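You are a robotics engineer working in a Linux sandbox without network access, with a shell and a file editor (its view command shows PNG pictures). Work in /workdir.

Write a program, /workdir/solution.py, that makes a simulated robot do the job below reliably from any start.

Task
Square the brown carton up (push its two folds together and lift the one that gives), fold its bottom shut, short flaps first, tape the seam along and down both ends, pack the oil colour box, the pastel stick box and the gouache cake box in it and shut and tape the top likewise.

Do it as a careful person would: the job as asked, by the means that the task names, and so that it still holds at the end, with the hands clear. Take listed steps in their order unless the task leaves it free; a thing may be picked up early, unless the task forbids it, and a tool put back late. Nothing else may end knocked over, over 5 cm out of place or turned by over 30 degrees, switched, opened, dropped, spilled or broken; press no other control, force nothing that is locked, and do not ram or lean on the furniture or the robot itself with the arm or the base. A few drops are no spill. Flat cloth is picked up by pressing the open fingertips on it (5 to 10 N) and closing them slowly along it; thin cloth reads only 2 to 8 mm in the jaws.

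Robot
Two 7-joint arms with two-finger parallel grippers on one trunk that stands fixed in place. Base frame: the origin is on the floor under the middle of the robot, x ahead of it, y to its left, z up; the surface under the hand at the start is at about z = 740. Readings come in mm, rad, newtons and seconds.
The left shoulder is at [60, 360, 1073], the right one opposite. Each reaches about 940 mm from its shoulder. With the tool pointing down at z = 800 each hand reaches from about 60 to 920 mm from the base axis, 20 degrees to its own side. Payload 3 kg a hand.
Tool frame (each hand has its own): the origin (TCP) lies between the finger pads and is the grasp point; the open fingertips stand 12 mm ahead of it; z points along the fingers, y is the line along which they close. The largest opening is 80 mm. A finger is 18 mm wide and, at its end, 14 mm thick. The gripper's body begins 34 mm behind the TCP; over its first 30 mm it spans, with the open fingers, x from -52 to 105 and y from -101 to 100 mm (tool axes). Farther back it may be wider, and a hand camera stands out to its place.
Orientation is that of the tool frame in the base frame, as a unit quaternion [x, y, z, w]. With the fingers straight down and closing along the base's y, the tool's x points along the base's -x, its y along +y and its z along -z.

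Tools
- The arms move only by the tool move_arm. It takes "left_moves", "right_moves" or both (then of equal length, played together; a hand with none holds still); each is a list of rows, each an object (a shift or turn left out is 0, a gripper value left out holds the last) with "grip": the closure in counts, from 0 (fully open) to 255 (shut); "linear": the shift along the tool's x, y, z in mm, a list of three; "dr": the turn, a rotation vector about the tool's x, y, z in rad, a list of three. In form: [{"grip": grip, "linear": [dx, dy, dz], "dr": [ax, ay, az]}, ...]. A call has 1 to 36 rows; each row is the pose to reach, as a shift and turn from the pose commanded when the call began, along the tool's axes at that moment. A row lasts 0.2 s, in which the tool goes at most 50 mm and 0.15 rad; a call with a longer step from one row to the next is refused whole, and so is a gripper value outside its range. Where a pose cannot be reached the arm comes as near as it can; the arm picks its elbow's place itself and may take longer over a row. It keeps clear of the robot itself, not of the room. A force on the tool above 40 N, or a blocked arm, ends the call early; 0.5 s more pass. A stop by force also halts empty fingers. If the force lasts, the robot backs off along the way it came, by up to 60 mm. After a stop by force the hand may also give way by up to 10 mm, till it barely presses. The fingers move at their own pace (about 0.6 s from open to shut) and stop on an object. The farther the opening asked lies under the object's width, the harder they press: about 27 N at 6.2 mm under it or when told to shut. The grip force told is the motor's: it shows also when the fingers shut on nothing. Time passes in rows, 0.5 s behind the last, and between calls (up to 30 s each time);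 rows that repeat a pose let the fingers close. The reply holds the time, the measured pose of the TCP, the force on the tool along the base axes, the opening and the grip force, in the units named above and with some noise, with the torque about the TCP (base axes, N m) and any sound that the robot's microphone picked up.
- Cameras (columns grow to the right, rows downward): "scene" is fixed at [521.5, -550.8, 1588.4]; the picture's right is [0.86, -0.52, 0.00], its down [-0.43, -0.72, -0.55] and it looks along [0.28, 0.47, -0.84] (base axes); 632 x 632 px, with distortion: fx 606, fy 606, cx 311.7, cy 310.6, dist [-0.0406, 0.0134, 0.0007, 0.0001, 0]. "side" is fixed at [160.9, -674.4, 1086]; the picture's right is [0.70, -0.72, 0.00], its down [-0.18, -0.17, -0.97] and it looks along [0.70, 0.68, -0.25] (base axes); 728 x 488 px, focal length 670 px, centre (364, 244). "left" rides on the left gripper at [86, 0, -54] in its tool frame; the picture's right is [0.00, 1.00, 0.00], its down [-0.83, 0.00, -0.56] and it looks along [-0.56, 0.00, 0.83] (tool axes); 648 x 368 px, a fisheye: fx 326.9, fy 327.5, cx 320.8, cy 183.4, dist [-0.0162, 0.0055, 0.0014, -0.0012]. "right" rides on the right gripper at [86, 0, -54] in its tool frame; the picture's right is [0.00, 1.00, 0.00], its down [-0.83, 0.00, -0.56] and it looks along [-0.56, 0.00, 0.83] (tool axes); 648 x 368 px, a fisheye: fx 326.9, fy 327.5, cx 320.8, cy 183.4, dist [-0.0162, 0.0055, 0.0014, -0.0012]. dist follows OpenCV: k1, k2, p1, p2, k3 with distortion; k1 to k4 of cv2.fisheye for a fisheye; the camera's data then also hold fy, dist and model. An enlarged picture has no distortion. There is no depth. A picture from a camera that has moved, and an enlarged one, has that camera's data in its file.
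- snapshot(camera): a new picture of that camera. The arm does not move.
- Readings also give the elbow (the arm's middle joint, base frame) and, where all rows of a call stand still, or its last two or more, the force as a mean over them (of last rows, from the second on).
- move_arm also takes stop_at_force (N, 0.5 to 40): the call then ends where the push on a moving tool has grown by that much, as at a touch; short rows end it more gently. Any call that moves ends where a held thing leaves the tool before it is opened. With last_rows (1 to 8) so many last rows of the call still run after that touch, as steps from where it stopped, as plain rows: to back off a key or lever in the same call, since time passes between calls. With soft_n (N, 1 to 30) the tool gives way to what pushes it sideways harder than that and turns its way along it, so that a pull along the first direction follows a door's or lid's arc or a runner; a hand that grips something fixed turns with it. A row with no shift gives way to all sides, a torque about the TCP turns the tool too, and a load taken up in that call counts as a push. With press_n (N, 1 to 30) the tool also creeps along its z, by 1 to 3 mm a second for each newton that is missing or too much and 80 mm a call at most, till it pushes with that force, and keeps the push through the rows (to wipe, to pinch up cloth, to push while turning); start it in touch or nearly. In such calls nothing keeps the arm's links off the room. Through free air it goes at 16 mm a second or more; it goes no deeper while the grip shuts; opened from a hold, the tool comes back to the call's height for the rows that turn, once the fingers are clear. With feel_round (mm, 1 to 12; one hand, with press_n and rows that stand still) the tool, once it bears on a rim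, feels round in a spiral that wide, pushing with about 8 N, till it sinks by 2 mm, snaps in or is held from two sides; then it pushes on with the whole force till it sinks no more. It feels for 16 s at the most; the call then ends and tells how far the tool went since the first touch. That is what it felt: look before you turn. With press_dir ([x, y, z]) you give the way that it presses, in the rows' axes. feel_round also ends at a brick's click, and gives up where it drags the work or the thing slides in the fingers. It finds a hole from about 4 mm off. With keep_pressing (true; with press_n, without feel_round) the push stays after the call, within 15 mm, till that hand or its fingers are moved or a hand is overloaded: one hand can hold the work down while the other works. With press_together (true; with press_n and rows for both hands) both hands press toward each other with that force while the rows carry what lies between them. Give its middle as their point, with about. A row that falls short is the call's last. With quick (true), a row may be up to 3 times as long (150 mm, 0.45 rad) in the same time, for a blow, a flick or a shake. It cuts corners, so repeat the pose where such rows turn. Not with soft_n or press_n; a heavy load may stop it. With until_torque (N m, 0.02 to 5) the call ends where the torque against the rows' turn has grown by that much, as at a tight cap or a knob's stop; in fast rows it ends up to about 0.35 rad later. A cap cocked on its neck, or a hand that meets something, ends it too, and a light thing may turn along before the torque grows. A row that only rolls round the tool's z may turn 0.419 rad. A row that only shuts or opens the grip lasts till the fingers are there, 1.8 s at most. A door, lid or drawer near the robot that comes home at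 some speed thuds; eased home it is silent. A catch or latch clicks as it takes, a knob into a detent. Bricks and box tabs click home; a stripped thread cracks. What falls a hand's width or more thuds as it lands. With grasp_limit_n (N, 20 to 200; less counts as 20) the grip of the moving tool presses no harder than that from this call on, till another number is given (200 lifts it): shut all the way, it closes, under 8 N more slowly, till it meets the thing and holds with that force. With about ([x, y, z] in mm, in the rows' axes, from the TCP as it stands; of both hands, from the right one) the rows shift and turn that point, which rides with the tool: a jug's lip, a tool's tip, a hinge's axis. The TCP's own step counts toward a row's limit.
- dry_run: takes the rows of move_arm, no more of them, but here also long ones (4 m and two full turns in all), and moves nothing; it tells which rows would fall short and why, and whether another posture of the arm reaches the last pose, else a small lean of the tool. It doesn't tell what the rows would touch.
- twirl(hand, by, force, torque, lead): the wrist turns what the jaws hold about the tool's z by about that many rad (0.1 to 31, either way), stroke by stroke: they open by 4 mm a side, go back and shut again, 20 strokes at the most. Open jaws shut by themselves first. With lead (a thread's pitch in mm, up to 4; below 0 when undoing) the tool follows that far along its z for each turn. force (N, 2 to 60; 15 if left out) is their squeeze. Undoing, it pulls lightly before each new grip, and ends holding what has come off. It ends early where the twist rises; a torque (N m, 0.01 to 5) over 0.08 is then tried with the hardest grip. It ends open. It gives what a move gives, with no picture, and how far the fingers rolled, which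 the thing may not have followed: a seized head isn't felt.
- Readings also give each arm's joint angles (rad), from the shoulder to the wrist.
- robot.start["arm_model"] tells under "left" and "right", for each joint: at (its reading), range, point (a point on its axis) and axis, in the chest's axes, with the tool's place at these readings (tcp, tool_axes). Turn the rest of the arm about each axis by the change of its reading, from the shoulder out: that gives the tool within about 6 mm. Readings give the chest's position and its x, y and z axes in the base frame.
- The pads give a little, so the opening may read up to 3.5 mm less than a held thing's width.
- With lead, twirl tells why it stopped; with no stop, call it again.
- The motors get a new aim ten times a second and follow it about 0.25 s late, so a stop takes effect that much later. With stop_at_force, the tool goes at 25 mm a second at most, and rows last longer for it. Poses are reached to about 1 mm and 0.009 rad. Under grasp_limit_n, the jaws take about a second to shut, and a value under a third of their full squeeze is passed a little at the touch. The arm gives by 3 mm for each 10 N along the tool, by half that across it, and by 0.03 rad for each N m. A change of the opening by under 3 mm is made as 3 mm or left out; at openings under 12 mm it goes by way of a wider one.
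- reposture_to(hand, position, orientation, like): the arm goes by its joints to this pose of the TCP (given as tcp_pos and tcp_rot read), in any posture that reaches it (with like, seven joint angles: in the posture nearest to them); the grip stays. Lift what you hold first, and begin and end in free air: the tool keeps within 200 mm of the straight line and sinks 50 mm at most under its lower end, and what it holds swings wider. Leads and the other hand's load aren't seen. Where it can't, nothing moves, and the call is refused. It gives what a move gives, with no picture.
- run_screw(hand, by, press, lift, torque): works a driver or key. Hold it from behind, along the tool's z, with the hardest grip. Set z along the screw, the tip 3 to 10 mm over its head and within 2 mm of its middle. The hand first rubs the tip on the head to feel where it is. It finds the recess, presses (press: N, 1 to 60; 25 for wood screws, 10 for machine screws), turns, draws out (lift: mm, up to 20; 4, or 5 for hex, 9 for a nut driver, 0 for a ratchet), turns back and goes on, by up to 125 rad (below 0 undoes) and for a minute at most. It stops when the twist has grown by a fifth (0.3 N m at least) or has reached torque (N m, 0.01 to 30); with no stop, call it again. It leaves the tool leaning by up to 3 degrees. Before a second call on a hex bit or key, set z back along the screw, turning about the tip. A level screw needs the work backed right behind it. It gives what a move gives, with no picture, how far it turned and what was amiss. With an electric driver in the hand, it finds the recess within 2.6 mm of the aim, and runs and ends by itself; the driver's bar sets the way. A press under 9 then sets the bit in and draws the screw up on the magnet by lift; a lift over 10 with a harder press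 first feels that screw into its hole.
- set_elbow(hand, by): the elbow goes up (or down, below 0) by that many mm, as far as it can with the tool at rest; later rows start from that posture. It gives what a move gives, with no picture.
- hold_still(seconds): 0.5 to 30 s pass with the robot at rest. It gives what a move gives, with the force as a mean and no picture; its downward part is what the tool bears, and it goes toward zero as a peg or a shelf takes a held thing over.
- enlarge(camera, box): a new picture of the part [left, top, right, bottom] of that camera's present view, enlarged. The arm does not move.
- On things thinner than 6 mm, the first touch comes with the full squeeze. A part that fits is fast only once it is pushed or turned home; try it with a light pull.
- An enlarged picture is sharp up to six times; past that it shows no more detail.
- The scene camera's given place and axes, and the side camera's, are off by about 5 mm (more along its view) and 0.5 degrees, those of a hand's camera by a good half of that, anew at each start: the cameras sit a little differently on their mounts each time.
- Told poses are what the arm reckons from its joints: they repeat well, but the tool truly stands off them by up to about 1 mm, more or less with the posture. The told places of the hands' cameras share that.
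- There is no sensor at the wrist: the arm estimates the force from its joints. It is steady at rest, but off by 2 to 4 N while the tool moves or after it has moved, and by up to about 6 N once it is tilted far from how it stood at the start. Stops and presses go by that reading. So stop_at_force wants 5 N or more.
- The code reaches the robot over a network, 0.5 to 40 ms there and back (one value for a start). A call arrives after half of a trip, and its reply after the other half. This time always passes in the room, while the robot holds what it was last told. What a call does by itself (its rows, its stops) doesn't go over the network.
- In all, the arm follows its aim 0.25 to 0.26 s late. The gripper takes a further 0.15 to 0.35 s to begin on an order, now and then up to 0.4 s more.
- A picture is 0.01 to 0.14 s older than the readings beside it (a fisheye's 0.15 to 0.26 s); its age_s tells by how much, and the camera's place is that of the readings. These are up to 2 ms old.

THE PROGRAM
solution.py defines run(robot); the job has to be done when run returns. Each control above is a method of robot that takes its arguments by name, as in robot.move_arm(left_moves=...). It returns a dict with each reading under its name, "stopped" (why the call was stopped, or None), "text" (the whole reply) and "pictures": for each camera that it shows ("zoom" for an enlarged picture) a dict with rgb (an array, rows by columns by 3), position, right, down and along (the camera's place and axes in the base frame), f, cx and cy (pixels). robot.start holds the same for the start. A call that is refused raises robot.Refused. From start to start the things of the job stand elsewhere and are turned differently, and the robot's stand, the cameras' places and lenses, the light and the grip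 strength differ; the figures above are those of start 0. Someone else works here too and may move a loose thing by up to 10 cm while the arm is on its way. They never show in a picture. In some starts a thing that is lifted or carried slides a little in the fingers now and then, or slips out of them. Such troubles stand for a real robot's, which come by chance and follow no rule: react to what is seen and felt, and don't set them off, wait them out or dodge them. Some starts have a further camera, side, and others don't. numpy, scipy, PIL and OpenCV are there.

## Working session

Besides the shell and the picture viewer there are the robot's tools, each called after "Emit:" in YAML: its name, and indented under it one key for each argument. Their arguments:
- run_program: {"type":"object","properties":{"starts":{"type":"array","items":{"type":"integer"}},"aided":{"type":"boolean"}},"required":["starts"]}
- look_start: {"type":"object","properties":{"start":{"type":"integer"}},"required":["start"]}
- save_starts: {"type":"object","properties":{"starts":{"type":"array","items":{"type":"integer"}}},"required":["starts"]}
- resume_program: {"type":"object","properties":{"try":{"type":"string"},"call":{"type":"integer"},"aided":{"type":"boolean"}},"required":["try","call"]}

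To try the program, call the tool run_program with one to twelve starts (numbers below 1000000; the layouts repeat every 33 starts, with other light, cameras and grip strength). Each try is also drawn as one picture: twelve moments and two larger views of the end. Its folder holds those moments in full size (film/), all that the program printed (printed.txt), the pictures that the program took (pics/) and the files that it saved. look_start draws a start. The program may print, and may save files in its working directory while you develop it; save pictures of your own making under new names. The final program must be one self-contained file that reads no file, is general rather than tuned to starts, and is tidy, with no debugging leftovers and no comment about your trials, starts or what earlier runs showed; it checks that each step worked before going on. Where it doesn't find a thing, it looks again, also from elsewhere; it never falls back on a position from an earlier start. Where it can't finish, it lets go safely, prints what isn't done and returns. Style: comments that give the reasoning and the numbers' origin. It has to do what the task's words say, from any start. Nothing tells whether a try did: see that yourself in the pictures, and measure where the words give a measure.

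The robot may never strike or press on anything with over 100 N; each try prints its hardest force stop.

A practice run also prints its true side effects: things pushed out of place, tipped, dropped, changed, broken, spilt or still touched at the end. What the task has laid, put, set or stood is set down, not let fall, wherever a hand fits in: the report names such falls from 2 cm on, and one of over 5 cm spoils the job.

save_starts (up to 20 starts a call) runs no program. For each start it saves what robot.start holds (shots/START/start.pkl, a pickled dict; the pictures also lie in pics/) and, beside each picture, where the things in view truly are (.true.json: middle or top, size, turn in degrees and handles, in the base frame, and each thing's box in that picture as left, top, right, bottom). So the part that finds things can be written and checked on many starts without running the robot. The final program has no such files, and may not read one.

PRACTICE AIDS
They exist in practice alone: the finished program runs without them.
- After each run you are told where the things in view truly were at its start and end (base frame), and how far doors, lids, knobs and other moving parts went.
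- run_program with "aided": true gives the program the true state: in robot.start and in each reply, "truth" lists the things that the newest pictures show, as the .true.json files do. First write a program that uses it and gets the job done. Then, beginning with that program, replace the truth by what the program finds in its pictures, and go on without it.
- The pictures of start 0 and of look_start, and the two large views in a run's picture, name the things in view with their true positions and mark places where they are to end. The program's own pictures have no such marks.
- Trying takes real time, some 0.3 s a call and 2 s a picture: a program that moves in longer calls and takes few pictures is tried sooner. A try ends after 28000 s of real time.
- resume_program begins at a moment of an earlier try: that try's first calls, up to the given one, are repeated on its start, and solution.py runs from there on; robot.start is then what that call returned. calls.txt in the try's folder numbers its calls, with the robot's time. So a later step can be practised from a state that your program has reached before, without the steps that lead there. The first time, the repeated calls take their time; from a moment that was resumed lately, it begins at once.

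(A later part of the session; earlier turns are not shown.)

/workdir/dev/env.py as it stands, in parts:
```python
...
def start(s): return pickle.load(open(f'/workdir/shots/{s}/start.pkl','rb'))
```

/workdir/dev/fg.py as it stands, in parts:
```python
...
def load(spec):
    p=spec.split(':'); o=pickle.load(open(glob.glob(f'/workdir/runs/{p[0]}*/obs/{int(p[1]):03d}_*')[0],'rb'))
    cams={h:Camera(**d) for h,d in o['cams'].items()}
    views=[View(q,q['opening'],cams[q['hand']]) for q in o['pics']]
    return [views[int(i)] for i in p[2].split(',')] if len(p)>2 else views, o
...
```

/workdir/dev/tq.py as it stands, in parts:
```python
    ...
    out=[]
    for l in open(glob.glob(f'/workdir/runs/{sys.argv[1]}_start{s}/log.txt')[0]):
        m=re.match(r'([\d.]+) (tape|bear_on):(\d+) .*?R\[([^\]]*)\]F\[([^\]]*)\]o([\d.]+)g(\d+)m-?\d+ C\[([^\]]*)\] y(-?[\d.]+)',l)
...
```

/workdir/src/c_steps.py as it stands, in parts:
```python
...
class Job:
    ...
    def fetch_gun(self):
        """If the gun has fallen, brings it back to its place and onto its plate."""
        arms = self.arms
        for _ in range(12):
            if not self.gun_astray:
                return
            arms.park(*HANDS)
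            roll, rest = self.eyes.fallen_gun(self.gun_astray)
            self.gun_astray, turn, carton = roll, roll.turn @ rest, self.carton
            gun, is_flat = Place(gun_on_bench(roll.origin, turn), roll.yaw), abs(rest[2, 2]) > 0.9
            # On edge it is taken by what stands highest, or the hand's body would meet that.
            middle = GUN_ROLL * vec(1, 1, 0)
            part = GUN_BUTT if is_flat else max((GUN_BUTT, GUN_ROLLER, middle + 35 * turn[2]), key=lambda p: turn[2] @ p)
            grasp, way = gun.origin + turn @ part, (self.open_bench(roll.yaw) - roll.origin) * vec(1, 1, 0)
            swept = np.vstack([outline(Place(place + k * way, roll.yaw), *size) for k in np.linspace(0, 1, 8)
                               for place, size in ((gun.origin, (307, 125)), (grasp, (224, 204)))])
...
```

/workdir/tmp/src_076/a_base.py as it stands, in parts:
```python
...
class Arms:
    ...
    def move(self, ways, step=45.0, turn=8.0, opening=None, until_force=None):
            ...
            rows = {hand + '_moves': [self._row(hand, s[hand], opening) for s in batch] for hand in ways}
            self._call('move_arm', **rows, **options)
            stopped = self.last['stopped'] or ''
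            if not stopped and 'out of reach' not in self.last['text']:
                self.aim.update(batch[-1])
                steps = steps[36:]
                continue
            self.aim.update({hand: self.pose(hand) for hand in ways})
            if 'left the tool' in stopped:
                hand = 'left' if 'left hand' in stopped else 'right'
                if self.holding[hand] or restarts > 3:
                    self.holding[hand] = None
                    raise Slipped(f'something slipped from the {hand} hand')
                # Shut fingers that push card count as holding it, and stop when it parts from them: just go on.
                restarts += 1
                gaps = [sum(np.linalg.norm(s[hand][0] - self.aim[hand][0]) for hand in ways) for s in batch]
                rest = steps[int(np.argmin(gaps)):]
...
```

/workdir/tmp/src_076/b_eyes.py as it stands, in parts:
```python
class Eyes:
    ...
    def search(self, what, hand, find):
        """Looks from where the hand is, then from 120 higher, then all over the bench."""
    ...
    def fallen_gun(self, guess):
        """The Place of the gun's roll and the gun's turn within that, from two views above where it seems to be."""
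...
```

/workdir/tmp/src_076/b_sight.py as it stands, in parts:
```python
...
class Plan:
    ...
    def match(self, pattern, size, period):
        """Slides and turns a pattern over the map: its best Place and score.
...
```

Emit:
run_program:
  starts: [263,253,255,301,302,304,306,309]
  aided: true

```text
start 263: the program ran to its end; ended at 668 s after 368 calls; force stops 0; side effects: cp gun is still touched; picture: runs/081_start263/film.png
truly, at the start (base frame, mm): brown carton middle [612.0, -112.0, 742.0], turned -97.0 degrees; oil colour box middle [552.0, 205.0, 755.0], turned -77.0 degrees; brown carton inside top [570.0, -107.0, 818.0], turned -97.0 degrees; pastel stick box middle [641.0, 96.0, 753.0], turned -90.0 degrees; gouache cake box middle [676.0, 244.0, 751.0], turned -163.0 degrees; brown carton back bottom flap middle [507.0, -250.0, 751.0], turned to 0.0 degrees (shut 90.0, open 0.0); brown carton back wall middle [593.0, -261.0, 751.0], turned to 178.0 degrees (shut 90.0, open 0.0); brown carton right bottom flap middle [506.0, -285.0, 744.0], turned to -0.0 degrees (shut 90.0, open 0.0); brown carton back top flap middle [678.0, -272.0, 751.0], turned to 0.0 degrees (shut 90.0, open 0.0); brown carton front bottom flap middle [526.0, -101.0, 742.0], turned to 0.0 degrees (shut 90.0, open 0.0); brown carton left bottom flap middle [535.0, -67.0, 748.0], turned to 0.0 degrees (shut 90.0, open 0.0); brown carton left wall middle [616.0, -77.0, 748.0], turned to 2.0 degrees (shut 90.0, open 0.0); brown carton front top flap middle [698.0, -123.0, 742.0], turned to 0.0 degrees (shut 90.0, open 0.0); brown carton left top flap middle [698.0, -88.0, 748.0], turned to 0.0 degrees (shut 90.0, open 0.0); red tape gun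 middle [654.0, -466.0, 769.0], turned 10.0 degrees
truly, at the end (base frame, mm): brown carton middle [660.0, 174.0, 864.0], turned 174.0 degrees; oil colour box middle [538.0, 254.0, 755.0], turned 0.0 degrees; brown carton inside top [652.0, 98.0, 906.0], turned 174.0 degrees; pastel stick box middle [657.0, 354.0, 753.0], turned 0.0 degrees; gouache cake box middle [677.0, 254.0, 751.0], turned -180.0 degrees; red tape gun middle [629.0, -433.0, 801.0], turned -5.0 degrees; brown carton front bottom flap middle [657.0, 144.0, 935.0], turned to 52.7 degrees (shut 90.0, open 0.0); brown carton right bottom flap middle [575.0, 104.0, 909.0], turned to 88.8 degrees (shut 90.0, open 0.0); leaflet middle [975.0, -192.0, 873.0], turned -97.0 degrees; brown carton right wall middle [538.0, 110.0, 864.0], turned to 87.5 degrees (shut 90.0, open 0.0); brown carton back bottom flap middle [641.0, 52.0, 935.0], turned to 52.8 degrees (shut 90.0, open 0.0); brown carton left bottom flap middle [722.0, 92.0, 909.0], turned to 88.7 degrees (shut 90.0, open 0.0); brown carton front top flap middle [660.0, 173.0, 778.0], turned to 1.3 degrees (shut 90.0, open 0.0); brown carton right top flap middle [538.0, 110.0, 782.0], turned to -0.0 degrees (shut 90.0, open 0.0); brown carton back wall middle [638.0, 22.0, 864.0], turned to 92.5 degrees (shut 90.0, open 0.0)
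truly, parts that move: brown carton back bottom flap turns from 90 (shut) to 0 (open) degrees: 0 at the start, -1.9 to 90.3 on the way, 52.8 at the end; brown carton back wall turns from 90 (shut) to 0 (open) degrees: 178 at the start, 46.8 to 178 on the way, 92.5 at the end; brown carton right bottom flap turns from 90 (shut) to 0 (open) degrees: -0 at the start, -0 to 120.6 on the way, 88.8 at the end; brown carton back top flap turns from 90 (shut) to 0 (open) degrees: 0 at the start, -0.5 to 2.7 on the way, 0.9 at the end; brown carton front bottom flap turns from 90 (shut) to 0 (open) degrees: 0 at the start, -5.7 to 90.3 on the way, 52.7 at the end; brown carton left bottom flap turns from 90 (shut) to 0 (open) degrees: 0 at the start, 0 to 115.6 on the way, 88.7 at the end; brown carton left wall turns from 90 (shut) to 0 (open) degrees: 2 at the start, 2 to 133.2 on the way, 87.5 at the end; brown carton front top flap turns from 90 (shut) to 0 (open) degrees: 0 at the start, -0.1 to 1.9 on the way, 1.3 at the end
recovery: a pose was out of reach
recovery: a pose was out of reach
recovery: a pose was out of reach

start 253: the program ran to its end; ended at 965 s after 600 calls; force stops 0; side effects: none; picture: runs/081_start253/film.png
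truly, at the start (base frame, mm): brown carton middle [662.0, -112.0, 742.0], turned -105.0 degrees; oil colour box middle [590.0, 133.0, 755.0], turned -66.0 degrees; brown carton inside top [621.0, -102.0, 818.0], turned -105.0 degrees; pastel stick box middle [707.0, 162.0, 753.0], turned -57.0 degrees; gouache cake box middle [832.0, 183.0, 751.0], turned -77.0 degrees; brown carton back bottom flap middle [540.0, -236.0, 751.0], turned to 0.0 degrees (shut 90.0, open 0.0); brown carton right bottom flap middle [535.0, -270.0, 744.0], turned to -0.0 degrees (shut 90.0, open 0.0); brown carton front bottom flap middle [578.0, -91.0, 742.0], turned to 0.0 degrees (shut 90.0, open 0.0); brown carton back wall middle [624.0, -257.0, 751.0], turned to 178.0 degrees (shut 90.0, open 0.0); brown carton left bottom flap middle [591.0, -58.0, 748.0], turned to 0.0 degrees (shut 90.0, open 0.0); brown carton right wall middle [615.0, -292.0, 744.0], turned to 2.0 degrees (shut 90.0, open 0.0); brown carton left wall middle [670.0, -78.0, 748.0], turned to 2.0 degrees (shut 90.0, open 0.0); brown carton back top flap middle [707.0, -279.0, 751.0], turned to 0.0 degrees (shut 90.0, open 0.0); brown carton right top flap middle [694.0, -312.0, 744.0], turned to -0.0 degrees (shut 90.0, open 0.0); brown carton front top flap middle [745.0, -134.0, 742.0], turned to 0.0 degrees (shut 90.0, open 0.0); brown carton left top flap middle [750.0, -99.0, 748.0], turned to 0.0 degrees (shut 90.0, open 0.0)
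truly, at the end (base frame, mm): brown carton middle [618.0, 71.0, 864.0], turned -180.0 degrees; oil colour box middle [586.0, 254.0, 755.0], turned 0.0 degrees; brown carton inside top [619.0, -6.0, 906.0], turned -180.0 degrees; pastel stick box middle [728.0, 255.0, 753.0], turned 1.0 degrees; gouache cake box middle [589.0, 354.0, 751.0], turned 0.0 degrees; brown carton back bottom flap middle [613.0, -52.0, 935.0], turned to 53.0 degrees (shut 90.0, open 0.0); brown carton front bottom flap middle [618.0, 40.0, 935.0], turned to 52.9 degrees (shut 90.0, open 0.0); brown carton back wall middle [613.0, -83.0, 864.0], turned to 92.6 degrees (shut 90.0, open 0.0); brown carton right bottom flap middle [542.0, -8.0, 909.0], turned to 88.8 degrees (shut 90.0, open 0.0); brown carton right wall middle [504.0, -7.0, 864.0], turned to 87.4 degrees (shut 90.0, open 0.0)
truly, parts that move: brown carton back bottom flap turns from 90 (shut) to 0 (open) degrees: 0 at the start, -1.9 to 90.3 on the way, 53 at the end; brown carton right bottom flap turns from 90 (shut) to 0 (open) degrees: -0 at the start, -0 to 119.4 on the way, 88.8 at the end; brown carton front bottom flap turns from 90 (shut) to 0 (open) degrees: 0 at the start, -2.1 to 90.3 on the way, 52.9 at the end; brown carton back wall turns from 90 (shut) to 0 (open) degrees: 178 at the start, 47.2 to 178 on the way, 92.6 at the end; brown carton left bottom flap turns from 90 (shut) to 0 (open) degrees: 0 at the start, 0 to 114.8 on the way, 88.8 at the end; brown carton right wall turns from 90 (shut) to 0 (open) degrees: 2 at the start, 2 to 132.8 on the way, 87.4 at the end; brown carton left wall turns from 90 (shut) to 0 (open) degrees: 2 at the start, 2 to 132.8 on the way, 87.4 at the end; brown carton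 back top flap turns from 90 (shut) to 0 (open) degrees: 0 at the start, -0.1 to 2.3 on the way, 0.4 at the end
recovery: the tape gun is not to be seen
recovery: the tape gun is not to be seen
recovery: the tape gun is not to be seen

start 255: the program ran to its end; ended at 959 s after 527 calls; force stops 0; side effects: cp gun is still touched; picture: runs/081_start255/film.png
truly, at the start (base frame, mm): brown carton middle [725.0, -235.0, 742.0], turned -90.0 degrees; oil colour box middle [628.0, 60.0, 755.0], turned -39.0 degrees; brown carton inside top [683.0, -235.0, 818.0], turned -90.0 degrees; pastel stick box middle [605.0, -68.0, 753.0], turned -94.0 degrees; gouache cake box middle [826.0, 48.0, 751.0], turned 85.0 degrees; brown carton back bottom flap middle [639.0, -385.0, 751.0], turned to 0.0 degrees (shut 90.0, open 0.0); brown carton right bottom flap middle [642.0, -420.0, 744.0], turned to -0.0 degrees (shut 90.0, open 0.0); brown carton front bottom flap middle [639.0, -235.0, 742.0], turned to 0.0 degrees (shut 90.0, open 0.0); brown carton back wall middle [725.0, -385.0, 751.0], turned to 178.0 degrees (shut 90.0, open 0.0); brown carton left bottom flap middle [643.0, -200.0, 748.0], turned to 0.0 degrees (shut 90.0, open 0.0); brown carton right wall middle [725.0, -420.0, 744.0], turned to 2.0 degrees (shut 90.0, open 0.0); brown carton left wall middle [725.0, -200.0, 748.0], turned to 2.0 degrees (shut 90.0, open 0.0); brown carton back top flap middle [811.0, -385.0, 751.0], turned to 0.0 degrees (shut 90.0, open 0.0); brown carton right top flap middle [807.0, -420.0, 744.0], turned to -0.0 degrees (shut 90.0, open 0.0); brown carton front top flap middle [811.0, -235.0, 742.0], turned to 0.0 degrees (shut 90.0,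 open 0.0); brown carton left top flap middle [807.0, -200.0, 748.0], turned to 0.0 degrees (shut 90.0, open 0.0)
truly, at the end (base frame, mm): brown carton middle [693.0, 177.0, 864.0], turned 174.0 degrees; oil colour box middle [635.0, 254.0, 755.0], turned 0.0 degrees; brown carton inside top [685.0, 100.0, 906.0], turned 174.0 degrees; pastel stick box middle [760.0, 255.0, 753.0], turned 180.0 degrees; gouache cake box middle [639.0, 356.0, 751.0], turned 0.0 degrees; red tape gun middle [736.0, -430.0, 792.0], turned -1.0 degrees; leaflet middle [1132.0, -311.0, 873.0], turned -91.0 degrees; brown carton front bottom flap middle [690.0, 147.0, 935.0], turned to 52.6 degrees (shut 90.0, open 0.0); brown carton right bottom flap middle [608.0, 106.0, 909.0], turned to 88.8 degrees (shut 90.0, open 0.0); brown carton right wall middle [571.0, 112.0, 864.0], turned to 87.4 degrees (shut 90.0, open 0.0); brown carton back bottom flap middle [674.0, 55.0, 935.0], turned to 52.6 degrees (shut 90.0, open 0.0); brown carton right top flap middle [571.0, 112.0, 782.0], turned to 0.0 degrees (shut 90.0, open 0.0); brown carton front top flap middle [693.0, 176.0, 778.0], turned to 1.0 degrees (shut 90.0, open 0.0); brown carton left bottom flap middle [755.0, 95.0, 909.0], turned to 88.7 degrees (shut 90.0, open 0.0)
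truly, parts that move: brown carton back bottom flap turns from 90 (shut) to 0 (open) degrees: 0 at the start, -1.8 to 90.3 on the way, 52.6 at the end; brown carton right bottom flap turns from 90 (shut) to 0 (open) degrees: -0 at the start, -0 to 118.6 on the way, 88.8 at the end; brown carton front bottom flap turns from 90 (shut) to 0 (open) degrees: 0 at the start, -10 to 90.3 on the way, 52.6 at the end; brown carton back wall turns from 90 (shut) to 0 (open) degrees: 178 at the start, 47.1 to 178 on the way, 92.6 at the end; brown carton left bottom flap turns from 90 (shut) to 0 (open) degrees: 0 at the start, 0 to 116.9 on the way, 88.7 at the end; brown carton right wall turns from 90 (shut) to 0 (open) degrees: 2 at the start, 2 to 132.9 on the way, 87.4 at the end; brown carton left wall turns from 90 (shut) to 0 (open) degrees: 2 at the start, 2 to 132.9 on the way, 87.4 at the end; brown carton back top flap turns from 90 (shut) to 0 (open) degrees: 0 at the start, -0.5 to 2.5 on the way, 0.7 at the end
recovered at 489
recovery: a pose was out of reach
recovery: a pose was out of reach
recovery: a pose was out of reach

start 301: the program ran to its end; ended at 1172 s after 658 calls; force stops 0; side effects: none; picture: runs/081_start301/film.png
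truly, at the start (base frame, mm): brown carton middle [748.0, -246.0, 742.0], turned -88.0 degrees; oil colour box middle [674.0, 104.0, 755.0], turned -21.0 degrees; brown carton inside top [706.0, -248.0, 818.0], turned -88.0 degrees; pastel stick box middle [668.0, -43.0, 753.0], turned 79.0 degrees; gouache cake box middle [866.0, 40.0, 751.0], turned -47.0 degrees; brown carton back bottom flap middle [668.0, -399.0, 751.0], turned to 0.0 degrees (shut 90.0, open 0.0); brown carton right bottom flap middle [673.0, -434.0, 744.0], turned to -0.0 degrees (shut 90.0, open 0.0); brown carton front bottom flap middle [662.0, -250.0, 742.0], turned to 0.0 degrees (shut 90.0, open 0.0); brown carton left bottom flap middle [665.0, -214.0, 748.0], turned to 0.0 degrees (shut 90.0, open 0.0); brown carton back wall middle [754.0, -396.0, 751.0], turned to 178.0 degrees (shut 90.0, open 0.0); brown carton right wall middle [755.0, -431.0, 744.0], turned to 2.0 degrees (shut 90.0, open 0.0); brown carton left wall middle [747.0, -211.0, 748.0], turned to 2.0 degrees (shut 90.0, open 0.0); red tape gun middle [704.0, -616.0, 769.0], turned 10.0 degrees
truly, at the end (base frame, mm): brown carton middle [642.0, 56.0, 864.0], turned 174.0 degrees; oil colour box middle [584.0, 255.0, 755.0], turned 0.0 degrees; brown carton inside top [634.0, -20.0, 906.0], turned 174.0 degrees; pastel stick box middle [722.0, 255.0, 753.0], turned 0.0 degrees; gouache cake box middle [590.0, 356.0, 751.0], turned 0.0 degrees; red tape gun middle [698.0, -612.0, 769.0], turned 5.0 degrees; brown carton front bottom flap middle [639.0, 26.0, 935.0], turned to 52.9 degrees (shut 90.0, open 0.0); brown carton right bottom flap middle [557.0, -14.0, 909.0], turned to 88.8 degrees (shut 90.0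, open 0.0); brown carton back bottom flap middle [623.0, -66.0, 935.0], turned to 53.0 degrees (shut 90.0, open 0.0); brown carton back wall middle [619.0, -96.0, 864.0], turned to 92.5 degrees (shut 90.0, open 0.0)
truly, parts that move: brown carton back bottom flap turns from 90 (shut) to 0 (open) degrees: 0 at the start, -2 to 90.3 on the way, 53 at the end; brown carton right bottom flap turns from 90 (shut) to 0 (open) degrees: -0 at the start, -0 to 123.2 on the way, 88.8 at the end; brown carton front bottom flap turns from 90 (shut) to 0 (open) degrees: 0 at the start, -6.9 to 90.3 on the way, 52.9 at the end; brown carton left bottom flap turns from 90 (shut) to 0 (open) degrees: 0 at the start, 0 to 117.7 on the way, 88.7 at the end; brown carton back wall turns from 90 (shut) to 0 (open) degrees: 178 at the start, 47.7 to 178 on the way, 92.5 at the end; brown carton right wall turns from 90 (shut) to 0 (open) degrees: 2 at the start, 2 to 132.3 on the way, 87.5 at the end; brown carton left wall turns from 90 (shut) to 0 (open) degrees: 2 at the start, 2 to 132.3 on the way, 87.5 at the end; brown carton left top flap turns from 90 (shut) to 0 (open) degrees: 0 at the start, 0 to 0 on the way, 0 at the end
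recovery: a pose was out of reach
recovered at 532
recovered at 687
recovery: a pose was out of reach
recovered at 926
recovered at 1059
recovered at 1172

start 302: the program ran to its end; ended at 1412 s after 810 calls; force stops 1, the hardest at 40 N; side effects: cp gun is still touched; picture: runs/081_start302/film.png
truly, at the start (base frame, mm): brown carton middle [650.0, -128.0, 742.0], turned -78.0 degrees; oil colour box middle [539.0, 123.0, 755.0], turned 127.0 degrees; brown carton inside top [608.0, -136.0, 818.0], turned -78.0 degrees; pastel stick box middle [676.0, 223.0, 753.0], turned -74.0 degrees; gouache cake box middle [747.0, 88.0, 751.0], turned -171.0 degrees; brown carton back bottom flap middle [595.0, -292.0, 751.0], turned to 0.0 degrees (shut 90.0, open 0.0); brown carton right bottom flap middle [606.0, -325.0, 744.0], turned to -0.0 degrees (shut 90.0, open 0.0); brown carton back wall middle [680.0, -275.0, 751.0], turned to 178.0 degrees (shut 90.0, open 0.0); red tape gun middle [654.0, -466.0, 769.0], turned 10.0 degrees; brown carton right wall middle [687.0, -309.0, 744.0], turned to 2.0 degrees (shut 90.0, open 0.0); brown carton back top flap middle [764.0, -257.0, 751.0], turned to 0.0 degrees (shut 90.0, open 0.0); brown carton front bottom flap middle [565.0, -145.0, 742.0], turned to 0.0 degrees (shut 90.0, open 0.0); brown carton left bottom flap middle [562.0, -110.0, 748.0], turned to 0.0 degrees (shut 90.0, open 0.0); brown carton left wall middle [643.0, -93.0, 748.0], turned to 2.0 degrees (shut 90.0, open 0.0); brown carton front top flap middle [734.0, -110.0, 742.0], turned to 0.0 degrees (shut 90.0, open 0.0); brown carton left top flap middle [723.0, -77.0, 748.0], turned to 0.0 degrees (shut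 90.0, open 0.0)
truly, at the end (base frame, mm): brown carton middle [625.0, 60.0, 864.0], turned 174.0 degrees; oil colour box middle [539.0, 255.0, 755.0], turned 180.0 degrees; brown carton inside top [617.0, -17.0, 906.0], turned 174.0 degrees; pastel stick box middle [679.0, 255.0, 753.0], turned 0.0 degrees; gouache cake box middle [537.0, 365.0, 751.0], turned 180.0 degrees; red tape gun middle [886.0, -444.0, 1050.0], turned 69.0 degrees; brown carton front bottom flap middle [622.0, 29.0, 935.0], turned to 52.9 degrees (shut 90.0, open 0.0); brown carton right bottom flap middle [540.0, -10.0, 909.0], turned to 88.7 degrees (shut 90.0, open 0.0)
truly, parts that move: brown carton back bottom flap turns from 90 (shut) to 0 (open) degrees: 0 at the start, -1.9 to 90.3 on the way, 52.9 at the end; brown carton right bottom flap turns from 90 (shut) to 0 (open) degrees: -0 at the start, -0 to 117.5 on the way, 88.7 at the end; brown carton back wall turns from 90 (shut) to 0 (open) degrees: 178 at the start, 46.6 to 178 on the way, 92.5 at the end; brown carton right wall turns from 90 (shut) to 0 (open) degrees: 2 at the start, 2 to 133.4 on the way, 87.5 at the end; brown carton back top flap turns from 90 (shut) to 0 (open) degrees: 0 at the start, -0.3 to 2.9 on the way, 0.7 at the end; brown carton front bottom flap turns from 90 (shut) to 0 (open) degrees: 0 at the start, -1.9 to 90.3 on the way, 52.9 at the end; brown carton left bottom flap turns from 90 (shut) to 0 (open) degrees: 0 at the start, 0 to 118.3 on the way, 88.7 at the end; brown carton left wall turns from 90 (shut) to 0 (open) degrees: 2 at the start, 2 to 133.4 on the way, 87.5 at the end
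recovery: a pose was out of reach
recovered at 593
recovered at 754
recovered at 1036
recovered at 1151
recovery: the tape gun is not to be seen
recovery: a pose was out of reach
recovery: a pose was out of reach

start 304: the program ran to its end; ended at 1329 s after 724 calls; force stops 0; side effects: cp gun is still touched; picture: runs/081_start304/film.png
truly, at the start (base frame, mm): brown carton middle [652.0, -186.0, 742.0], turned -86.0 degrees; oil colour box middle [529.0, 72.0, 755.0], turned 93.0 degrees; brown carton inside top [610.0, -189.0, 818.0], turned -86.0 degrees; pastel stick box middle [651.0, -5.0, 753.0], turned 14.0 degrees; gouache cake box middle [826.0, -15.0, 751.0], turned -111.0 degrees; brown carton back bottom flap middle [576.0, -342.0, 751.0], turned to 0.0 degrees (shut 90.0, open 0.0); brown carton right bottom flap middle [582.0, -376.0, 744.0], turned to -0.0 degrees (shut 90.0, open 0.0); brown carton front bottom flap middle [566.0, -192.0, 742.0], turned to 0.0 degrees (shut 90.0, open 0.0); brown carton left bottom flap middle [567.0, -157.0, 748.0], turned to 0.0 degrees (shut 90.0, open 0.0); brown carton back wall middle [662.0, -336.0, 751.0], turned to 178.0 degrees (shut 90.0, open 0.0); brown carton left wall middle [649.0, -151.0, 748.0], turned to 2.0 degrees (shut 90.0, open 0.0); brown carton right wall middle [664.0, -371.0, 744.0], turned to 2.0 degrees (shut 90.0, open 0.0); brown carton left top flap middle [732.0, -146.0, 748.0], turned to 0.0 degrees (shut 90.0, open 0.0); brown carton back top flap middle [748.0, -330.0, 751.0], turned to 0.0 degrees (shut 90.0, open 0.0); brown carton right top flap middle [746.0, -365.0, 744.0], turned to -0.0 degrees (shut 90.0, open 0.0); brown carton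 front top flap middle [738.0, -180.0, 742.0], turned to 0.0 degrees (shut 90.0, open 0.0)
truly, at the end (base frame, mm): brown carton middle [644.0, 174.0, 864.0], turned 174.0 degrees; oil colour box middle [536.0, 255.0, 755.0], turned -180.0 degrees; brown carton inside top [636.0, 98.0, 906.0], turned 174.0 degrees; pastel stick box middle [678.0, 254.0, 753.0], turned 0.0 degrees; gouache cake box middle [557.0, 354.0, 751.0], turned 180.0 degrees; red tape gun middle [635.0, -422.0, 799.0], turned -12.0 degrees; leaflet middle [1002.0, -356.0, 873.0], turned -95.0 degrees; brown carton front bottom flap middle [641.0, 144.0, 935.0], turned to 52.7 degrees (shut 90.0, open 0.0); brown carton right bottom flap middle [559.0, 105.0, 909.0], turned to 88.8 degrees (shut 90.0, open 0.0); brown carton right wall middle [521.0, 110.0, 864.0], turned to 87.5 degrees (shut 90.0, open 0.0); brown carton back bottom flap middle [624.0, 52.0, 935.0], turned to 52.8 degrees (shut 90.0, open 0.0); brown carton left bottom flap middle [706.0, 92.0, 909.0], turned to 88.7 degrees (shut 90.0, open 0.0); brown carton front top flap middle [644.0, 173.0, 778.0], turned to 1.2 degrees (shut 90.0, open 0.0); brown carton right top flap middle [521.0, 110.0, 782.0], turned to 0.0 degrees (shut 90.0, open 0.0); brown carton back wall middle [621.0, 22.0, 864.0], turned to 92.5 degrees (shut 90.0, open 0.0); brown carton left wall middle [744.0, 86.0, 864.0], turned to 87.5 degrees (shut 90.0, open 0.0)
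truly, parts that move: brown carton back bottom flap turns from 90 (shut) to 0 (open) degrees: 0 at the start, -1.9 to 90.3 on the way, 52.8 at the end; brown carton right bottom flap turns from 90 (shut) to 0 (open) degrees: -0 at the start, -0 to 119.3 on the way, 88.8 at the end; brown carton front bottom flap turns from 90 (shut) to 0 (open) degrees: 0 at the start, -3.6 to 90.3 on the way, 52.7 at the end; brown carton left bottom flap turns from 90 (shut) to 0 (open) degrees: 0 at the start, 0 to 115.6 on the way, 88.7 at the end; brown carton back wall turns from 90 (shut) to 0 (open) degrees: 178 at the start, 46.7 to 178 on the way, 92.5 at the end; brown carton left wall turns from 90 (shut) to 0 (open) degrees: 2 at the start, 2 to 133.3 on the way, 87.5 at the end; brown carton right wall turns from 90 (shut) to 0 (open) degrees: 2 at the start, 2 to 133.3 on the way, 87.5 at the end; brown carton left top flap turns from 90 (shut) to 0 (open) degrees: 0 at the start, 0 to 0 on the way, 0 at the end
recovered at 463
recovery: a pose was out of reach
recovered at 686
recovered at 819
recovered at 986
recovery: a pose was out of reach
recovery: a pose was out of reach
recovery: a pose was out of reach

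start 306: the program ran to its end; ended at 968 s after 553 calls; force stops 0; side effects: cp gun is still touched; picture: runs/081_start306/film.png
truly, at the start (base frame, mm): brown carton middle [647.0, -77.0, 742.0], turned -79.0 degrees; oil colour box middle [620.0, 182.0, 755.0], turned -82.0 degrees; brown carton inside top [606.0, -85.0, 818.0], turned -79.0 degrees; pastel stick box middle [747.0, 116.0, 753.0], turned 11.0 degrees; gouache cake box middle [897.0, 79.0, 751.0], turned -66.0 degrees; brown carton back bottom flap middle [592.0, -241.0, 751.0], turned to 0.0 degrees (shut 90.0, open 0.0); brown carton right bottom flap middle [603.0, -274.0, 744.0], turned to -0.0 degrees (shut 90.0, open 0.0); brown carton back wall middle [677.0, -224.0, 751.0], turned to 178.0 degrees (shut 90.0, open 0.0); brown carton right wall middle [684.0, -258.0, 744.0], turned to 2.0 degrees (shut 90.0, open 0.0); brown carton back top flap middle [762.0, -207.0, 751.0], turned to 0.0 degrees (shut 90.0, open 0.0); brown carton right top flap middle [765.0, -242.0, 744.0], turned to -0.0 degrees (shut 90.0, open 0.0); brown carton front bottom flap middle [563.0, -94.0, 742.0], turned to 0.0 degrees (shut 90.0, open 0.0); brown carton left bottom flap middle [560.0, -58.0, 748.0], turned to 0.0 degrees (shut 90.0, open 0.0); brown carton left wall middle [640.0, -42.0, 748.0], turned to 2.0 degrees (shut 90.0, open 0.0); brown carton front top flap middle [732.0, -60.0, 742.0], turned to 0.0 degrees (shut 90.0, open 0.0); brown carton left top flap middle [721.0, -26.0, 748.0], turned to 0.0 degrees (shut 90.0, open 0.0)
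truly, at the end (base frame, mm): brown carton middle [687.0, 24.0, 864.0], turned 174.0 degrees; oil colour box middle [637.0, 255.0, 755.0], turned 0.0 degrees; brown carton inside top [678.0, -52.0, 906.0], turned 174.0 degrees; pastel stick box middle [777.0, 256.0, 753.0], turned 0.0 degrees; gouache cake box middle [637.0, 355.0, 751.0], turned 0.0 degrees; red tape gun middle [734.0, -427.0, 792.0], turned -4.0 degrees; leaflet middle [1092.0, -237.0, 873.0], turned -91.0 degrees; brown carton back wall middle [663.0, -128.0, 864.0], turned to 92.5 degrees (shut 90.0, open 0.0); brown carton back top flap middle [663.0, -127.0, 778.0], turned to 1.2 degrees (shut 90.0, open 0.0); brown carton left wall middle [786.0, -64.0, 864.0], turned to 87.5 degrees (shut 90.0, open 0.0); brown carton back bottom flap middle [667.0, -97.0, 935.0], turned to 53.0 degrees (shut 90.0, open 0.0); brown carton left bottom flap middle [748.0, -58.0, 909.0], turned to 88.7 degrees (shut 90.0, open 0.0); brown carton left top flap middle [786.0, -64.0, 782.0], turned to 0.0 degrees (shut 90.0, open 0.0)
truly, parts that move: brown carton back bottom flap turns from 90 (shut) to 0 (open) degrees: 0 at the start, -1.8 to 90.3 on the way, 53 at the end; brown carton right bottom flap turns from 90 (shut) to 0 (open) degrees: -0 at the start, -0 to 121.1 on the way, 88.7 at the end; brown carton back wall turns from 90 (shut) to 0 (open) degrees: 178 at the start, 47.5 to 178 on the way, 92.5 at the end; brown carton right wall turns from 90 (shut) to 0 (open) degrees: 2 at the start, 2 to 132.5 on the way, 87.5 at the end; brown carton back top flap turns from 90 (shut) to 0 (open) degrees: 0 at the start, -0.6 to 2.5 on the way, 1.2 at the end; brown carton right top flap turns from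 90 (shut) to 0 (open) degrees: -0 at the start, -0 to -0 on the way, 0 at the end; brown carton front bottom flap turns from 90 (shut) to 0 (open) degrees: 0 at the start, -7 to 90.3 on the way, 52.9 at the end; brown carton left bottom flap turns from 90 (shut) to 0 (open) degrees: 0 at the start, 0 to 116.5 on the way, 88.7 at the end
recovered at 447
recovered at 609
recovery: a pose was out of reach
recovery: a pose was out of reach
recovery: a pose was out of reach

start 309: the program ran to its end; ended at 1247 s after 698 calls; force stops 0; side effects: none; picture: runs/081_start309/film.png
truly, at the start (base frame, mm): brown carton middle [648.0, -123.0, 742.0], turned -100.0 degrees; oil colour box middle [524.0, 111.0, 755.0], turned -86.0 degrees; brown carton inside top [606.0, -116.0, 818.0], turned -100.0 degrees; pastel stick box middle [632.0, 190.0, 753.0], turned 85.0 degrees; gouache cake box middle [754.0, 238.0, 751.0], turned 39.0 degrees; brown carton back bottom flap middle [538.0, -256.0, 751.0], turned to 0.0 degrees (shut 90.0, open 0.0); brown carton right bottom flap middle [536.0, -292.0, 744.0], turned to -0.0 degrees (shut 90.0, open 0.0); brown carton back wall middle [623.0, -271.0, 751.0], turned to 178.0 degrees (shut 90.0, open 0.0); brown carton right wall middle [617.0, -306.0, 744.0], turned to 2.0 degrees (shut 90.0, open 0.0); brown carton front bottom flap middle [563.0, -109.0, 742.0], turned to 0.0 degrees (shut 90.0, open 0.0); brown carton back top flap middle [708.0, -285.0, 751.0], turned to 0.0 degrees (shut 90.0, open 0.0); brown carton right top flap middle [698.0, -319.0, 744.0], turned to -0.0 degrees (shut 90.0, open 0.0); brown carton left bottom flap middle [572.0, -75.0, 748.0], turned to 0.0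 degrees (shut 90.0, open 0.0); red tape gun middle [654.0, -466.0, 769.0], turned 10.0 degrees; brown carton left wall middle [653.0, -88.0, 748.0], turned to 2.0 degrees (shut 90.0, open 0.0); brown carton front top flap middle [733.0, -137.0, 742.0], turned to 0.0 degrees (shut 90.0, open 0.0)
truly, at the end (base frame, mm): brown carton middle [641.0, 56.0, 864.0], turned 174.0 degrees; oil colour box middle [536.0, 274.0, 755.0], turned 0.0 degrees; brown carton inside top [633.0, -20.0, 906.0], turned 174.0 degrees; pastel stick box middle [678.0, 313.0, 753.0], turned 0.0 degrees; gouache cake box middle [537.0, 374.0, 751.0], turned 0.0 degrees; brown carton back bottom flap middle [622.0, -66.0, 935.0], turned to 53.0 degrees (shut 90.0, open 0.0); brown carton back wall middle [618.0, -96.0, 864.0], turned to 92.5 degrees (shut 90.0, open 0.0); brown carton right bottom flap middle [556.0, -14.0, 909.0], turned to 88.7 degrees (shut 90.0, open 0.0); red tape gun middle [656.0, -472.0, 769.0], turned 8.0 degrees; brown carton left bottom flap middle [703.0, -26.0, 909.0], turned to 88.7 degrees (shut 90.0, open 0.0); brown carton right wall middle [518.0, -8.0, 864.0], turned to 87.5 degrees (shut 90.0, open 0.0); brown carton back top flap middle [618.0, -96.0, 778.0], turned to 0.5 degrees (shut 90.0, open 0.0); brown carton front bottom flap middle [638.0, 26.0, 935.0], turned to 52.9 degrees (shut 90.0, open 0.0); brown carton left wall middle [741.0, -32.0, 864.0], turned to 87.5 degrees (shut 90.0, open 0.0)
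truly, parts that move: brown carton back bottom flap turns from 90 (shut) to 0 (open) degrees: 0 at the start, -1.9 to 90.3 on the way, 53 at the end; brown carton right bottom flap turns from 90 (shut) to 0 (open) degrees: -0 at the start, -0 to 121.9 on the way, 88.7 at the end; brown carton back wall turns from 90 (shut) to 0 (open) degrees: 178 at the start, 46.8 to 178 on the way, 92.5 at the end; brown carton right wall turns from 90 (shut) to 0 (open) degrees: 2 at the start, 2 to 133.2 on the way, 87.5 at the end; brown carton front bottom flap turns from 90 (shut) to 0 (open) degrees: 0 at the start, -6.1 to 90.3 on the way, 52.9 at the end; brown carton back top flap turns from 90 (shut) to 0 (open) degrees: 0 at the start, -0.1 to 2.7 on the way, 0.5 at the end; brown carton right top flap turns from 90 (shut) to 0 (open) degrees: -0 at the start, -0 to -0 on the way, 0 at the end; brown carton left bottom flap turns from 90 (shut) to 0 (open) degrees: 0 at the start, 0 to 116.4 on the way, 88.7 at the end
recovered at 450
recovered at 551
recovered at 697
recovery: a pose was out of reach
recovered at 923
recovery: a pose was out of reach
recovery: a pose was out of reach
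recovered at 1247
```

```bash
cd /workdir
cat > dev/rec.py <<'E'
# rec.py run start... : one line per drop / look / failure
import sys,re,glob
for s in sys.argv[2:]:
    L=open(glob.glob(f'/workdir/runs/{sys.argv[1]}_start{s}/log.txt')[0]).read().split('\n'); print('---',s); seen=None
    for i,l in enumerate(L):
        l=re.sub(r' +',' ',l).replace('[ ','[').replace(' ]',']')
        if 'DROPPED' in l: o=l[2:60]
        elif 'fallen_gun[' in l: o='  see '+re.sub(r'array|[()]|\.\d\b','',l.split('fallen_gun')[1])[:70]
        elif 'out of reach' in l and re.match(r'[\d.]+ ',l): o='  OOR '+' '.join(l.split()[:2])+' '+re.search(r'[LR]\[[^\]]*\]',l)[0]+' '+''.join(re.findall(r'\[[-\d ]{14,}\]$',l))
        elif 'stopped' in l and re.match(r'[\d.]+ ',l) and 'left the tool' in l: o='  SLIP '+' '.join(l.split()[:2])
        elif '== slide_shut' in l: o='  slide'
        else: continue
        print(o)
E
python3 dev/rec.py 081 263 255 306 309 | cut -c1-130
```

```text
--- 263
 DROPPED at [628.2 -141.8 1103.8] pitch 51.23957605508574
  see [4] [702, -276, -131], [0., 0., -1.] ERR [-0 -2 1]
  slide
  see [2] [701, -275, -132], [0., 0., -1.] ERR [-1 -1 0]
  OOR 439.0 drag:1091 R[640.8 -321.5 811.5] [-2 35 5 137 -2 -33 -184]
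  see [2] [671, -319. , -131], [0., 0., -1.] ERR [-2 -3 1]
  see [2] [656, -420, -40], [0., 0., -1.] ERR [3. -1 1]
  see [2] [602, -465, 33], [0, -0, 0.] ERR [1 2. 0]
  OOR 568.2 tumble_gun:1483 R[763.5 -480.1 860.] 
  OOR 574.4 back_off:966 R[761.5 -479.3 815.2] 
  OOR 577.3 back_off:973 R[761.1 -477.5 979.] 
  see [4] [710, -287, 15], [0., 0., -1.] ERR [4 -0 -0]
  see [2] [594, -463, 35], [0, -0, 0.] ERR [1. 2 0]
  OOR 668.3 tumble_gun:1483 R[764.1 -480.8 859.] 
--- 255
 DROPPED at [627.5 -278.8 901.] pitch 35.10576217490184
  see [4] [751, -328, 13.], [0, 1. , 0.] ERR [4 0 1.]
  see [2] [769, -408, 7], [0., 0., 1.] ERR [5 -0 -0]
  see [4] [786, -608, 1], [0., 0., 1.] ERR [5 -1 -0]
 DROPPED at [701.6 -143.7 1114.6] pitch 60.86794434750102
  see [4] [928. , -346, -108], [0., 0., -1.] ERR [1 -5 1]
  slide
  see [2] [927, -346, -108], [0., 0., -1.] ERR [1 -5 1]
  see [4] [870, -366, -105], [0., 0., -1.] ERR [2 -4 1]
  see [4] [794, -395, -101], [0., 0., -1.] ERR [1 -4 2]
  see [4] [784, -395, -95], [0., 0., -1.] ERR [3 -4 2]
  see [2] [696, -456, 27], [0, -0, 0.] ERR [2 0 0]
  OOR 811.5 tumble_gun:1483 R[848.9 -441.8 894.5] 
  OOR 818.6 back_off:971 R[846.4 -441.8 929.3] 
  OOR 819.3 back_off:973 R[844.4 -442. 950.2] 
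  see [2] [773, -423, -2], [0, -0, 0.] ERR [4 0 -0]
  see [2] [771, -423, -1], [0, -0, 0.] ERR [3. 1. 0]
  OOR 884.3 tumble_gun:1483 R[850. -441.6 895.7] 
  OOR 891.2 back_off:971 R[848.1 -440.3 918.4] 
  OOR 892.3 back_off:973 R[845.2 -440. 939.] 
  see [2] [777. , -420, -2], [0, -0, 0.] ERR [4 1 0]
  see [2] [773, -421, -3], [0, -0, 0.] ERR [1 0 -0]
  OOR 959.3 tumble_gun:1483 R[849. -441.9 894.] 
--- 306
 DROPPED at [715.9 -393.3 887.6] pitch 30.98483857423765
  see [2] [791, -385, -46], [0., 0., 1.] ERR [3 0 0]
  slide
  see [2] [790, -385, -46], [0., 0., 1.] ERR [3 0 0]
  see [2] [783, -496, 0], [0., 0., 1.] ERR [4 2 -0]
  slide
 DROPPED at [636.1 -246.5 964.7] pitch 38.20905350128172
  see [2] [666, -233, -43], [0., 0., 1.] ERR [4 0 0]
  slide
  see [2] [666, -233, -43], [0., 0., 1.] ERR [3 0 0]
  see [2] [782, -497, 0], [0., 0., 1.] ERR [4 2 -0]
  slide
 DROPPED at [664.7 -175.7 1098.2] pitch 47.97426702649626
  see [4] [787, -284, -128], [0., 0., -1.] ERR [-1 -1 0]
  see [2] [676, -426, -128], [0., 0., -1.] ERR [0 -0 1]
  see [2] [763, -419, -36], [0., 0., -1.] ERR [6 1 1]
  see [2] [695, -455, 23], [0, -0, 0.] ERR [1 2 0]
  OOR 842.1 tumble_gun:1483 R[846. -446.5 893.2] 
  OOR 849.4 back_off:971 R[843.3 -446.5 927.6] 
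  OOR 850.9 back_off:973 R[841. -446.4 951.9] 
  see [2] [768, -419, -6], [0, -0, 0.] ERR [2 3 0]
  OOR 890.8 tumble_gun:1483 R[848.8 -442.5 889.9] 
  OOR 898.0 back_off:971 R[847.3 -442.4 924.2] 
  OOR 898.7 back_off:973 R[845.7 -442.8 942.2] 
  see [2] [774, -416. , -5], [0, -0, 0.] ERR [4 3 0]
  see [2] [772, -416, -6], [0, -0, 0.] ERR [2 3 -0]
  OOR 968.3 tumble_gun:1483 R[846.3 -446. 894.5] 
--- 309
 DROPPED at [627.9 -228.2 936.1] pitch 48.58808235329498
  see [2] [720, -262, 10], [0, 1. , 0.] ERR [1 0 0]
  see [2] [654, -393, 21], [0., 0., 1.] ERR [1. 2 -0]
  see [2] [687, -455, 7], [0., 0., 1.] ERR [1 2 -0]
 DROPPED at [681.8 -425.3 862.8] pitch 26.11587651646182
  see [2] [754. , -406, -43.], [0., 0., 1.] ERR [0 -1. 1.]
  see [2] [690. , -456, 7], [0., 0., 1.] ERR [1 1 0]
 DROPPED at [576.1 -253.7 899.3] pitch 34.758377353751136
  see [4] [715, -334, 2], [0, 1. , 0.] ERR [1 1 -0]
  see [2] [656, -406, 12], [0., 0., 1.] ERR [0 2 0]
  see [2] [690. , -455, 7], [0., 0., 1.] ERR [2 1 -0]
 DROPPED at [775.3 -71. 1037.2] pitch 85.00987185735654
  see [2] [774, -89, -139], [0, -0, 0.] ERR [-5 -2 -0]
  slide
  see [2] [774, -90. , -138], [0, -0, 0.] ERR [-5 -2 0]
  see [2] [657. , -422, -57], [0, -0, 0.] ERR [-1. -0 -0]
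  OOR 862.6 tumble_gun:1483 R[762.8 -484.2 856.6] 
  OOR 868.5 back_off:966 R[761. -483.5 817.] 
  OOR 871.5 back_off:973 R[761. -481.3 977.] 
  see [2] [715, -396, -20], [0., 0., 1.] ERR [1 0 -0]
  see [2] [689, -457, 7.], [0., 0., 1.] ERR [1 1 -0.]
  slide
 DROPPED at [728.2 -172.7 1009.9] pitch 75.76465133905845
  see [4] [600, -216, 163], [0., 0., -1.] ERR [-3 4 -0]
  see [2] [598, -464, 30], [0, -0, 0.] ERR [-0. 3 0]
  OOR 1090.3 tumble_gun:1483 R[763.3 -483.5 858.] 
  OOR 1096.2 back_off:966 R[762.2 -481.9 821.6] 
  OOR 1099.1 back_off:973 R[759.4 -480.8 984.6] 
  see [4] [732, -232, 42], [0., 0., -1.] ERR [1 3 -0]
  see [2] [602, -461, 30], [0, -0, 0.] ERR [-0 3 0]
  OOR 1187.2 tumble_gun:1483 R[761.2 -482.6 854.3] 
  OOR 1193.1 back_off:966 R[761. -482.7 820.5] 
  OOR 1196.4 back_off:973 R[761.6 -484.9 966.] 
  see [2] [667, -498. , -30.], [0., 0., 1.] ERR [1 0 0.]
  see [2] [689, -455, 7], [0., 0., 1.] ERR [0 2 -0]
```

```bash
cd /workdir; python3 - <<'E'
import pickle,glob,sys,numpy as np
np.set_printoptions(precision=2,suppress=True)
for s in (263,255,306,309,304,302,301):
    for f in sorted(glob.glob(f'runs/081_start{s}/obs/*fallen_gun.pkl')):
        d=pickle.load(open(f,'rb')); g=d['truth'].get('red tape gun')
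        if g and 30<g['tilt']<150: print(s,f[-18:-15],g['centre'],g['yaw'],g['tilt'],g['handles'][0],g['foot_top_z'])
E
awk '$1>548 && $1<580' runs/081_start263/log.txt | grep -v "^  #" | sed 's/  */ /g; s/\[ /[/g; s/ C\[.* t [0-9na -]*/ /' | cut -c1-330
```

```text
263 028 [571.0, -487.0, 789.0] 33.0 90 [493.0, -538.0, 772.0] [676.0, 903.0]
263 031 [565.0, -486.0, 789.0] 35.0 90 [488.0, -539.0, 772.0] [676.0, 903.0]
255 024 [715.0, -336.0, 786.0] 12.0 90 [627.0, -356.0, 758.0] [706.0, 865.0]
255 036 [663.0, -473.0, 788.0] 27.0 90 [580.0, -515.0, 769.0] [673.0, 904.0]
255 038 [734.0, -423.0, 789.0] -2.0 90 [640.0, -419.0, 772.0] [676.0, 903.0]
255 039 [733.0, -423.0, 789.0] -2.0 90 [640.0, -419.0, 772.0] [676.0, 903.0]
255 041 [737.0, -420.0, 789.0] -3.0 90 [644.0, -414.0, 772.0] [676.0, 903.0]
255 042 [737.0, -420.0, 789.0] -3.0 90 [643.0, -414.0, 772.0] [676.0, 903.0]
306 043 [661.0, -472.0, 788.0] 23.0 90 [576.0, -508.0, 767.0] [670.0, 905.0]
306 045 [731.0, -419.0, 789.0] -7.0 90 [639.0, -407.0, 772.0] [676.0, 903.0]
306 047 [735.0, -416.0, 789.0] -6.0 90 [643.0, -406.0, 772.0] [676.0, 903.0]
306 048 [735.0, -416.0, 789.0] -6.0 90 [642.0, -406.0, 772.0] [676.0, 903.0]
309 024 [687.0, -269.0, 786.0] 10.0 90 [597.0, -285.0, 758.0] [706.0, 865.0]
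309 035 [681.0, -337.0, 786.0] 3.0 90 [590.0, -342.0, 758.0] [706.0, 865.0]
309 041 [807.0, -64.0, 789.0] -139.0 90 [877.0, -3.0, 772.0] [676.0, 903.0]
309 043 [807.0, -64.0, 789.0] -139.0 90 [877.0, -3.0, 772.0] [676.0, 903.0]
309 044 [639.0, -392.0, 789.0] -57.0 90 [588.0, -313.0, 772.0] [676.0, 903.0]
309 053 [568.0, -486.0, 789.0] 30.0 90 [487.0, -533.0, 772.0] [676.0, 903.0]
309 056 [573.0, -482.0, 789.0] 30.0 90 [492.0, -529.0, 772.0] [676.0, 903.0]
304 031 [751.0, -152.0, 789.0] 178.0 90 [845.0, -156.0, 772.0] [676.0, 903.0]
304 033 [751.0, -152.0, 789.0] 178.0 90 [845.0, -156.0, 772.0] [676.0, 903.0]
304 046 [657.0, -293.0, 786.0] 19.0 90 [571.0, -323.0, 758.0] [706.0, 865.0]
304 052 [768.0, -223.0, 790.0] -179.0 90 [862.0, -222.0, 773.0] [677.0, 902.0]
304 054 [768.0, -223.0, 790.0] -179.0 90 [862.0, -222.0, 773.0] [677.0, 902.0]
304 056 [661.0, -417.0, 789.0] -20.0 90 [573.0, -385.0, 772.0] [676.0, 903.0]
304 059 [564.0, -485.0, 789.0] 33.0 90 [485.0, -535.0, 772.0] [676.0, 903.0]
302 027 [572.0, -487.0, 789.0] 33.0 90 [493.0, -538.0, 772.0] [676.0, 903.0]
302 035 [638.0, -315.0, 786.0] 11.0 90 [548.0, -332.0, 758.0] [706.0, 865.0]
302 056 [887.0, -501.0, 1090.0] -48.0 88 [823.0, -432.0, 1103.0] [981.0, 1198.0]
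302 058 [881.0, -528.0, 1089.0] -50.0 88 [820.0, -456.0, 1102.0] [979.0, 1198.0]
302 060 [799.0, -755.0, 1074.0] -67.0 87 [762.0, -670.0, 1090.0] [960.0, 1187.0]
301 025 [621.0, -487.0, 789.0] 31.0 90 [541.0, -535.0, 772.0] [676.0, 903.0]
301 040 [753.0, -165.0, 796.0] 164.0 90 [844.0, -191.0, 792.0] [702.0, 890.0]
301 042 [753.0, -165.0, 796.0] 164.0 90 [844.0, -191.0, 792.0] [702.0, 890.0]
548.9 shoot:801 L[500.2 378.8 1099.3]F[1. 0. -0.7]o79.9g0m41 R[546. -335.7 1093.4]F[0. 0.6 -0.7]o79.9g0m48 
556.3 tumble_gun:1470 R[665.1 -422.9 1000. ]F[-0.2 0.7 -1. ]o79.9g0m66 
557.4 tumble_gun:1471 R[664.6 -422.6 952.4]F[0.5 -0.2 -0.2]o79.9g0m63 
560.3 tumble_gun:1473 R[665.5 -422.7 893.7]F[0. 0.7 0.1]o79.9g0m62 
562.0 tumble_gun:1474 R[665.7 -422.9 893.6]F[0.3 -0.1 -0.1]o55.9g22m62 
568.2 tumble_gun:1483 R[763.5 -480.1 860. ]F[0.4 -0.4 2.4]o56.2g22m22 right hand out of reach, approached as far as the arm can: row 28 (row 28: the arm is stretched; short by 8.0 mm and 0.07 rad)
569.9 back_off:971 L[499.6 379. 1169.6]F[0.1 0.5 -5.2]o79.9g0m49 
570.7 back_off:973 L[499.6 379. 1169.2]F[-0.1 0.5 -5. ]o79.9g0m49 
571.8 back_off:973 L[499.9 379.3 1099.3]F[-0.8 0.9 -1. ]o79.9g0m41 
574.4 back_off:966 R[761.5 -479.3 815.2]F[-0.3 1.2 -0.3]o55.7g22m18 right hand out of reach, approached as far as the arm can: row 10 (row 10: the arm is stretched; short by 5.0 mm and 0.0 rad)
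576.1 back_off:971 R[762.5 -478.9 883.6]F[-1.2 0.3 -3.7]o56.4g22m31 
577.3 back_off:973 R[761.1 -477.5 979. ]F[-0.9 0.1 -0.2]o0.0g16m22 right hand out of reach, approached as far as the arm can: row 3 (row 3: the arm is stretched; short by 11.0 mm and 0.0 rad) stopped in row 3 (right hand): the held thing left the tool; the commanded pose is now the measured one
```

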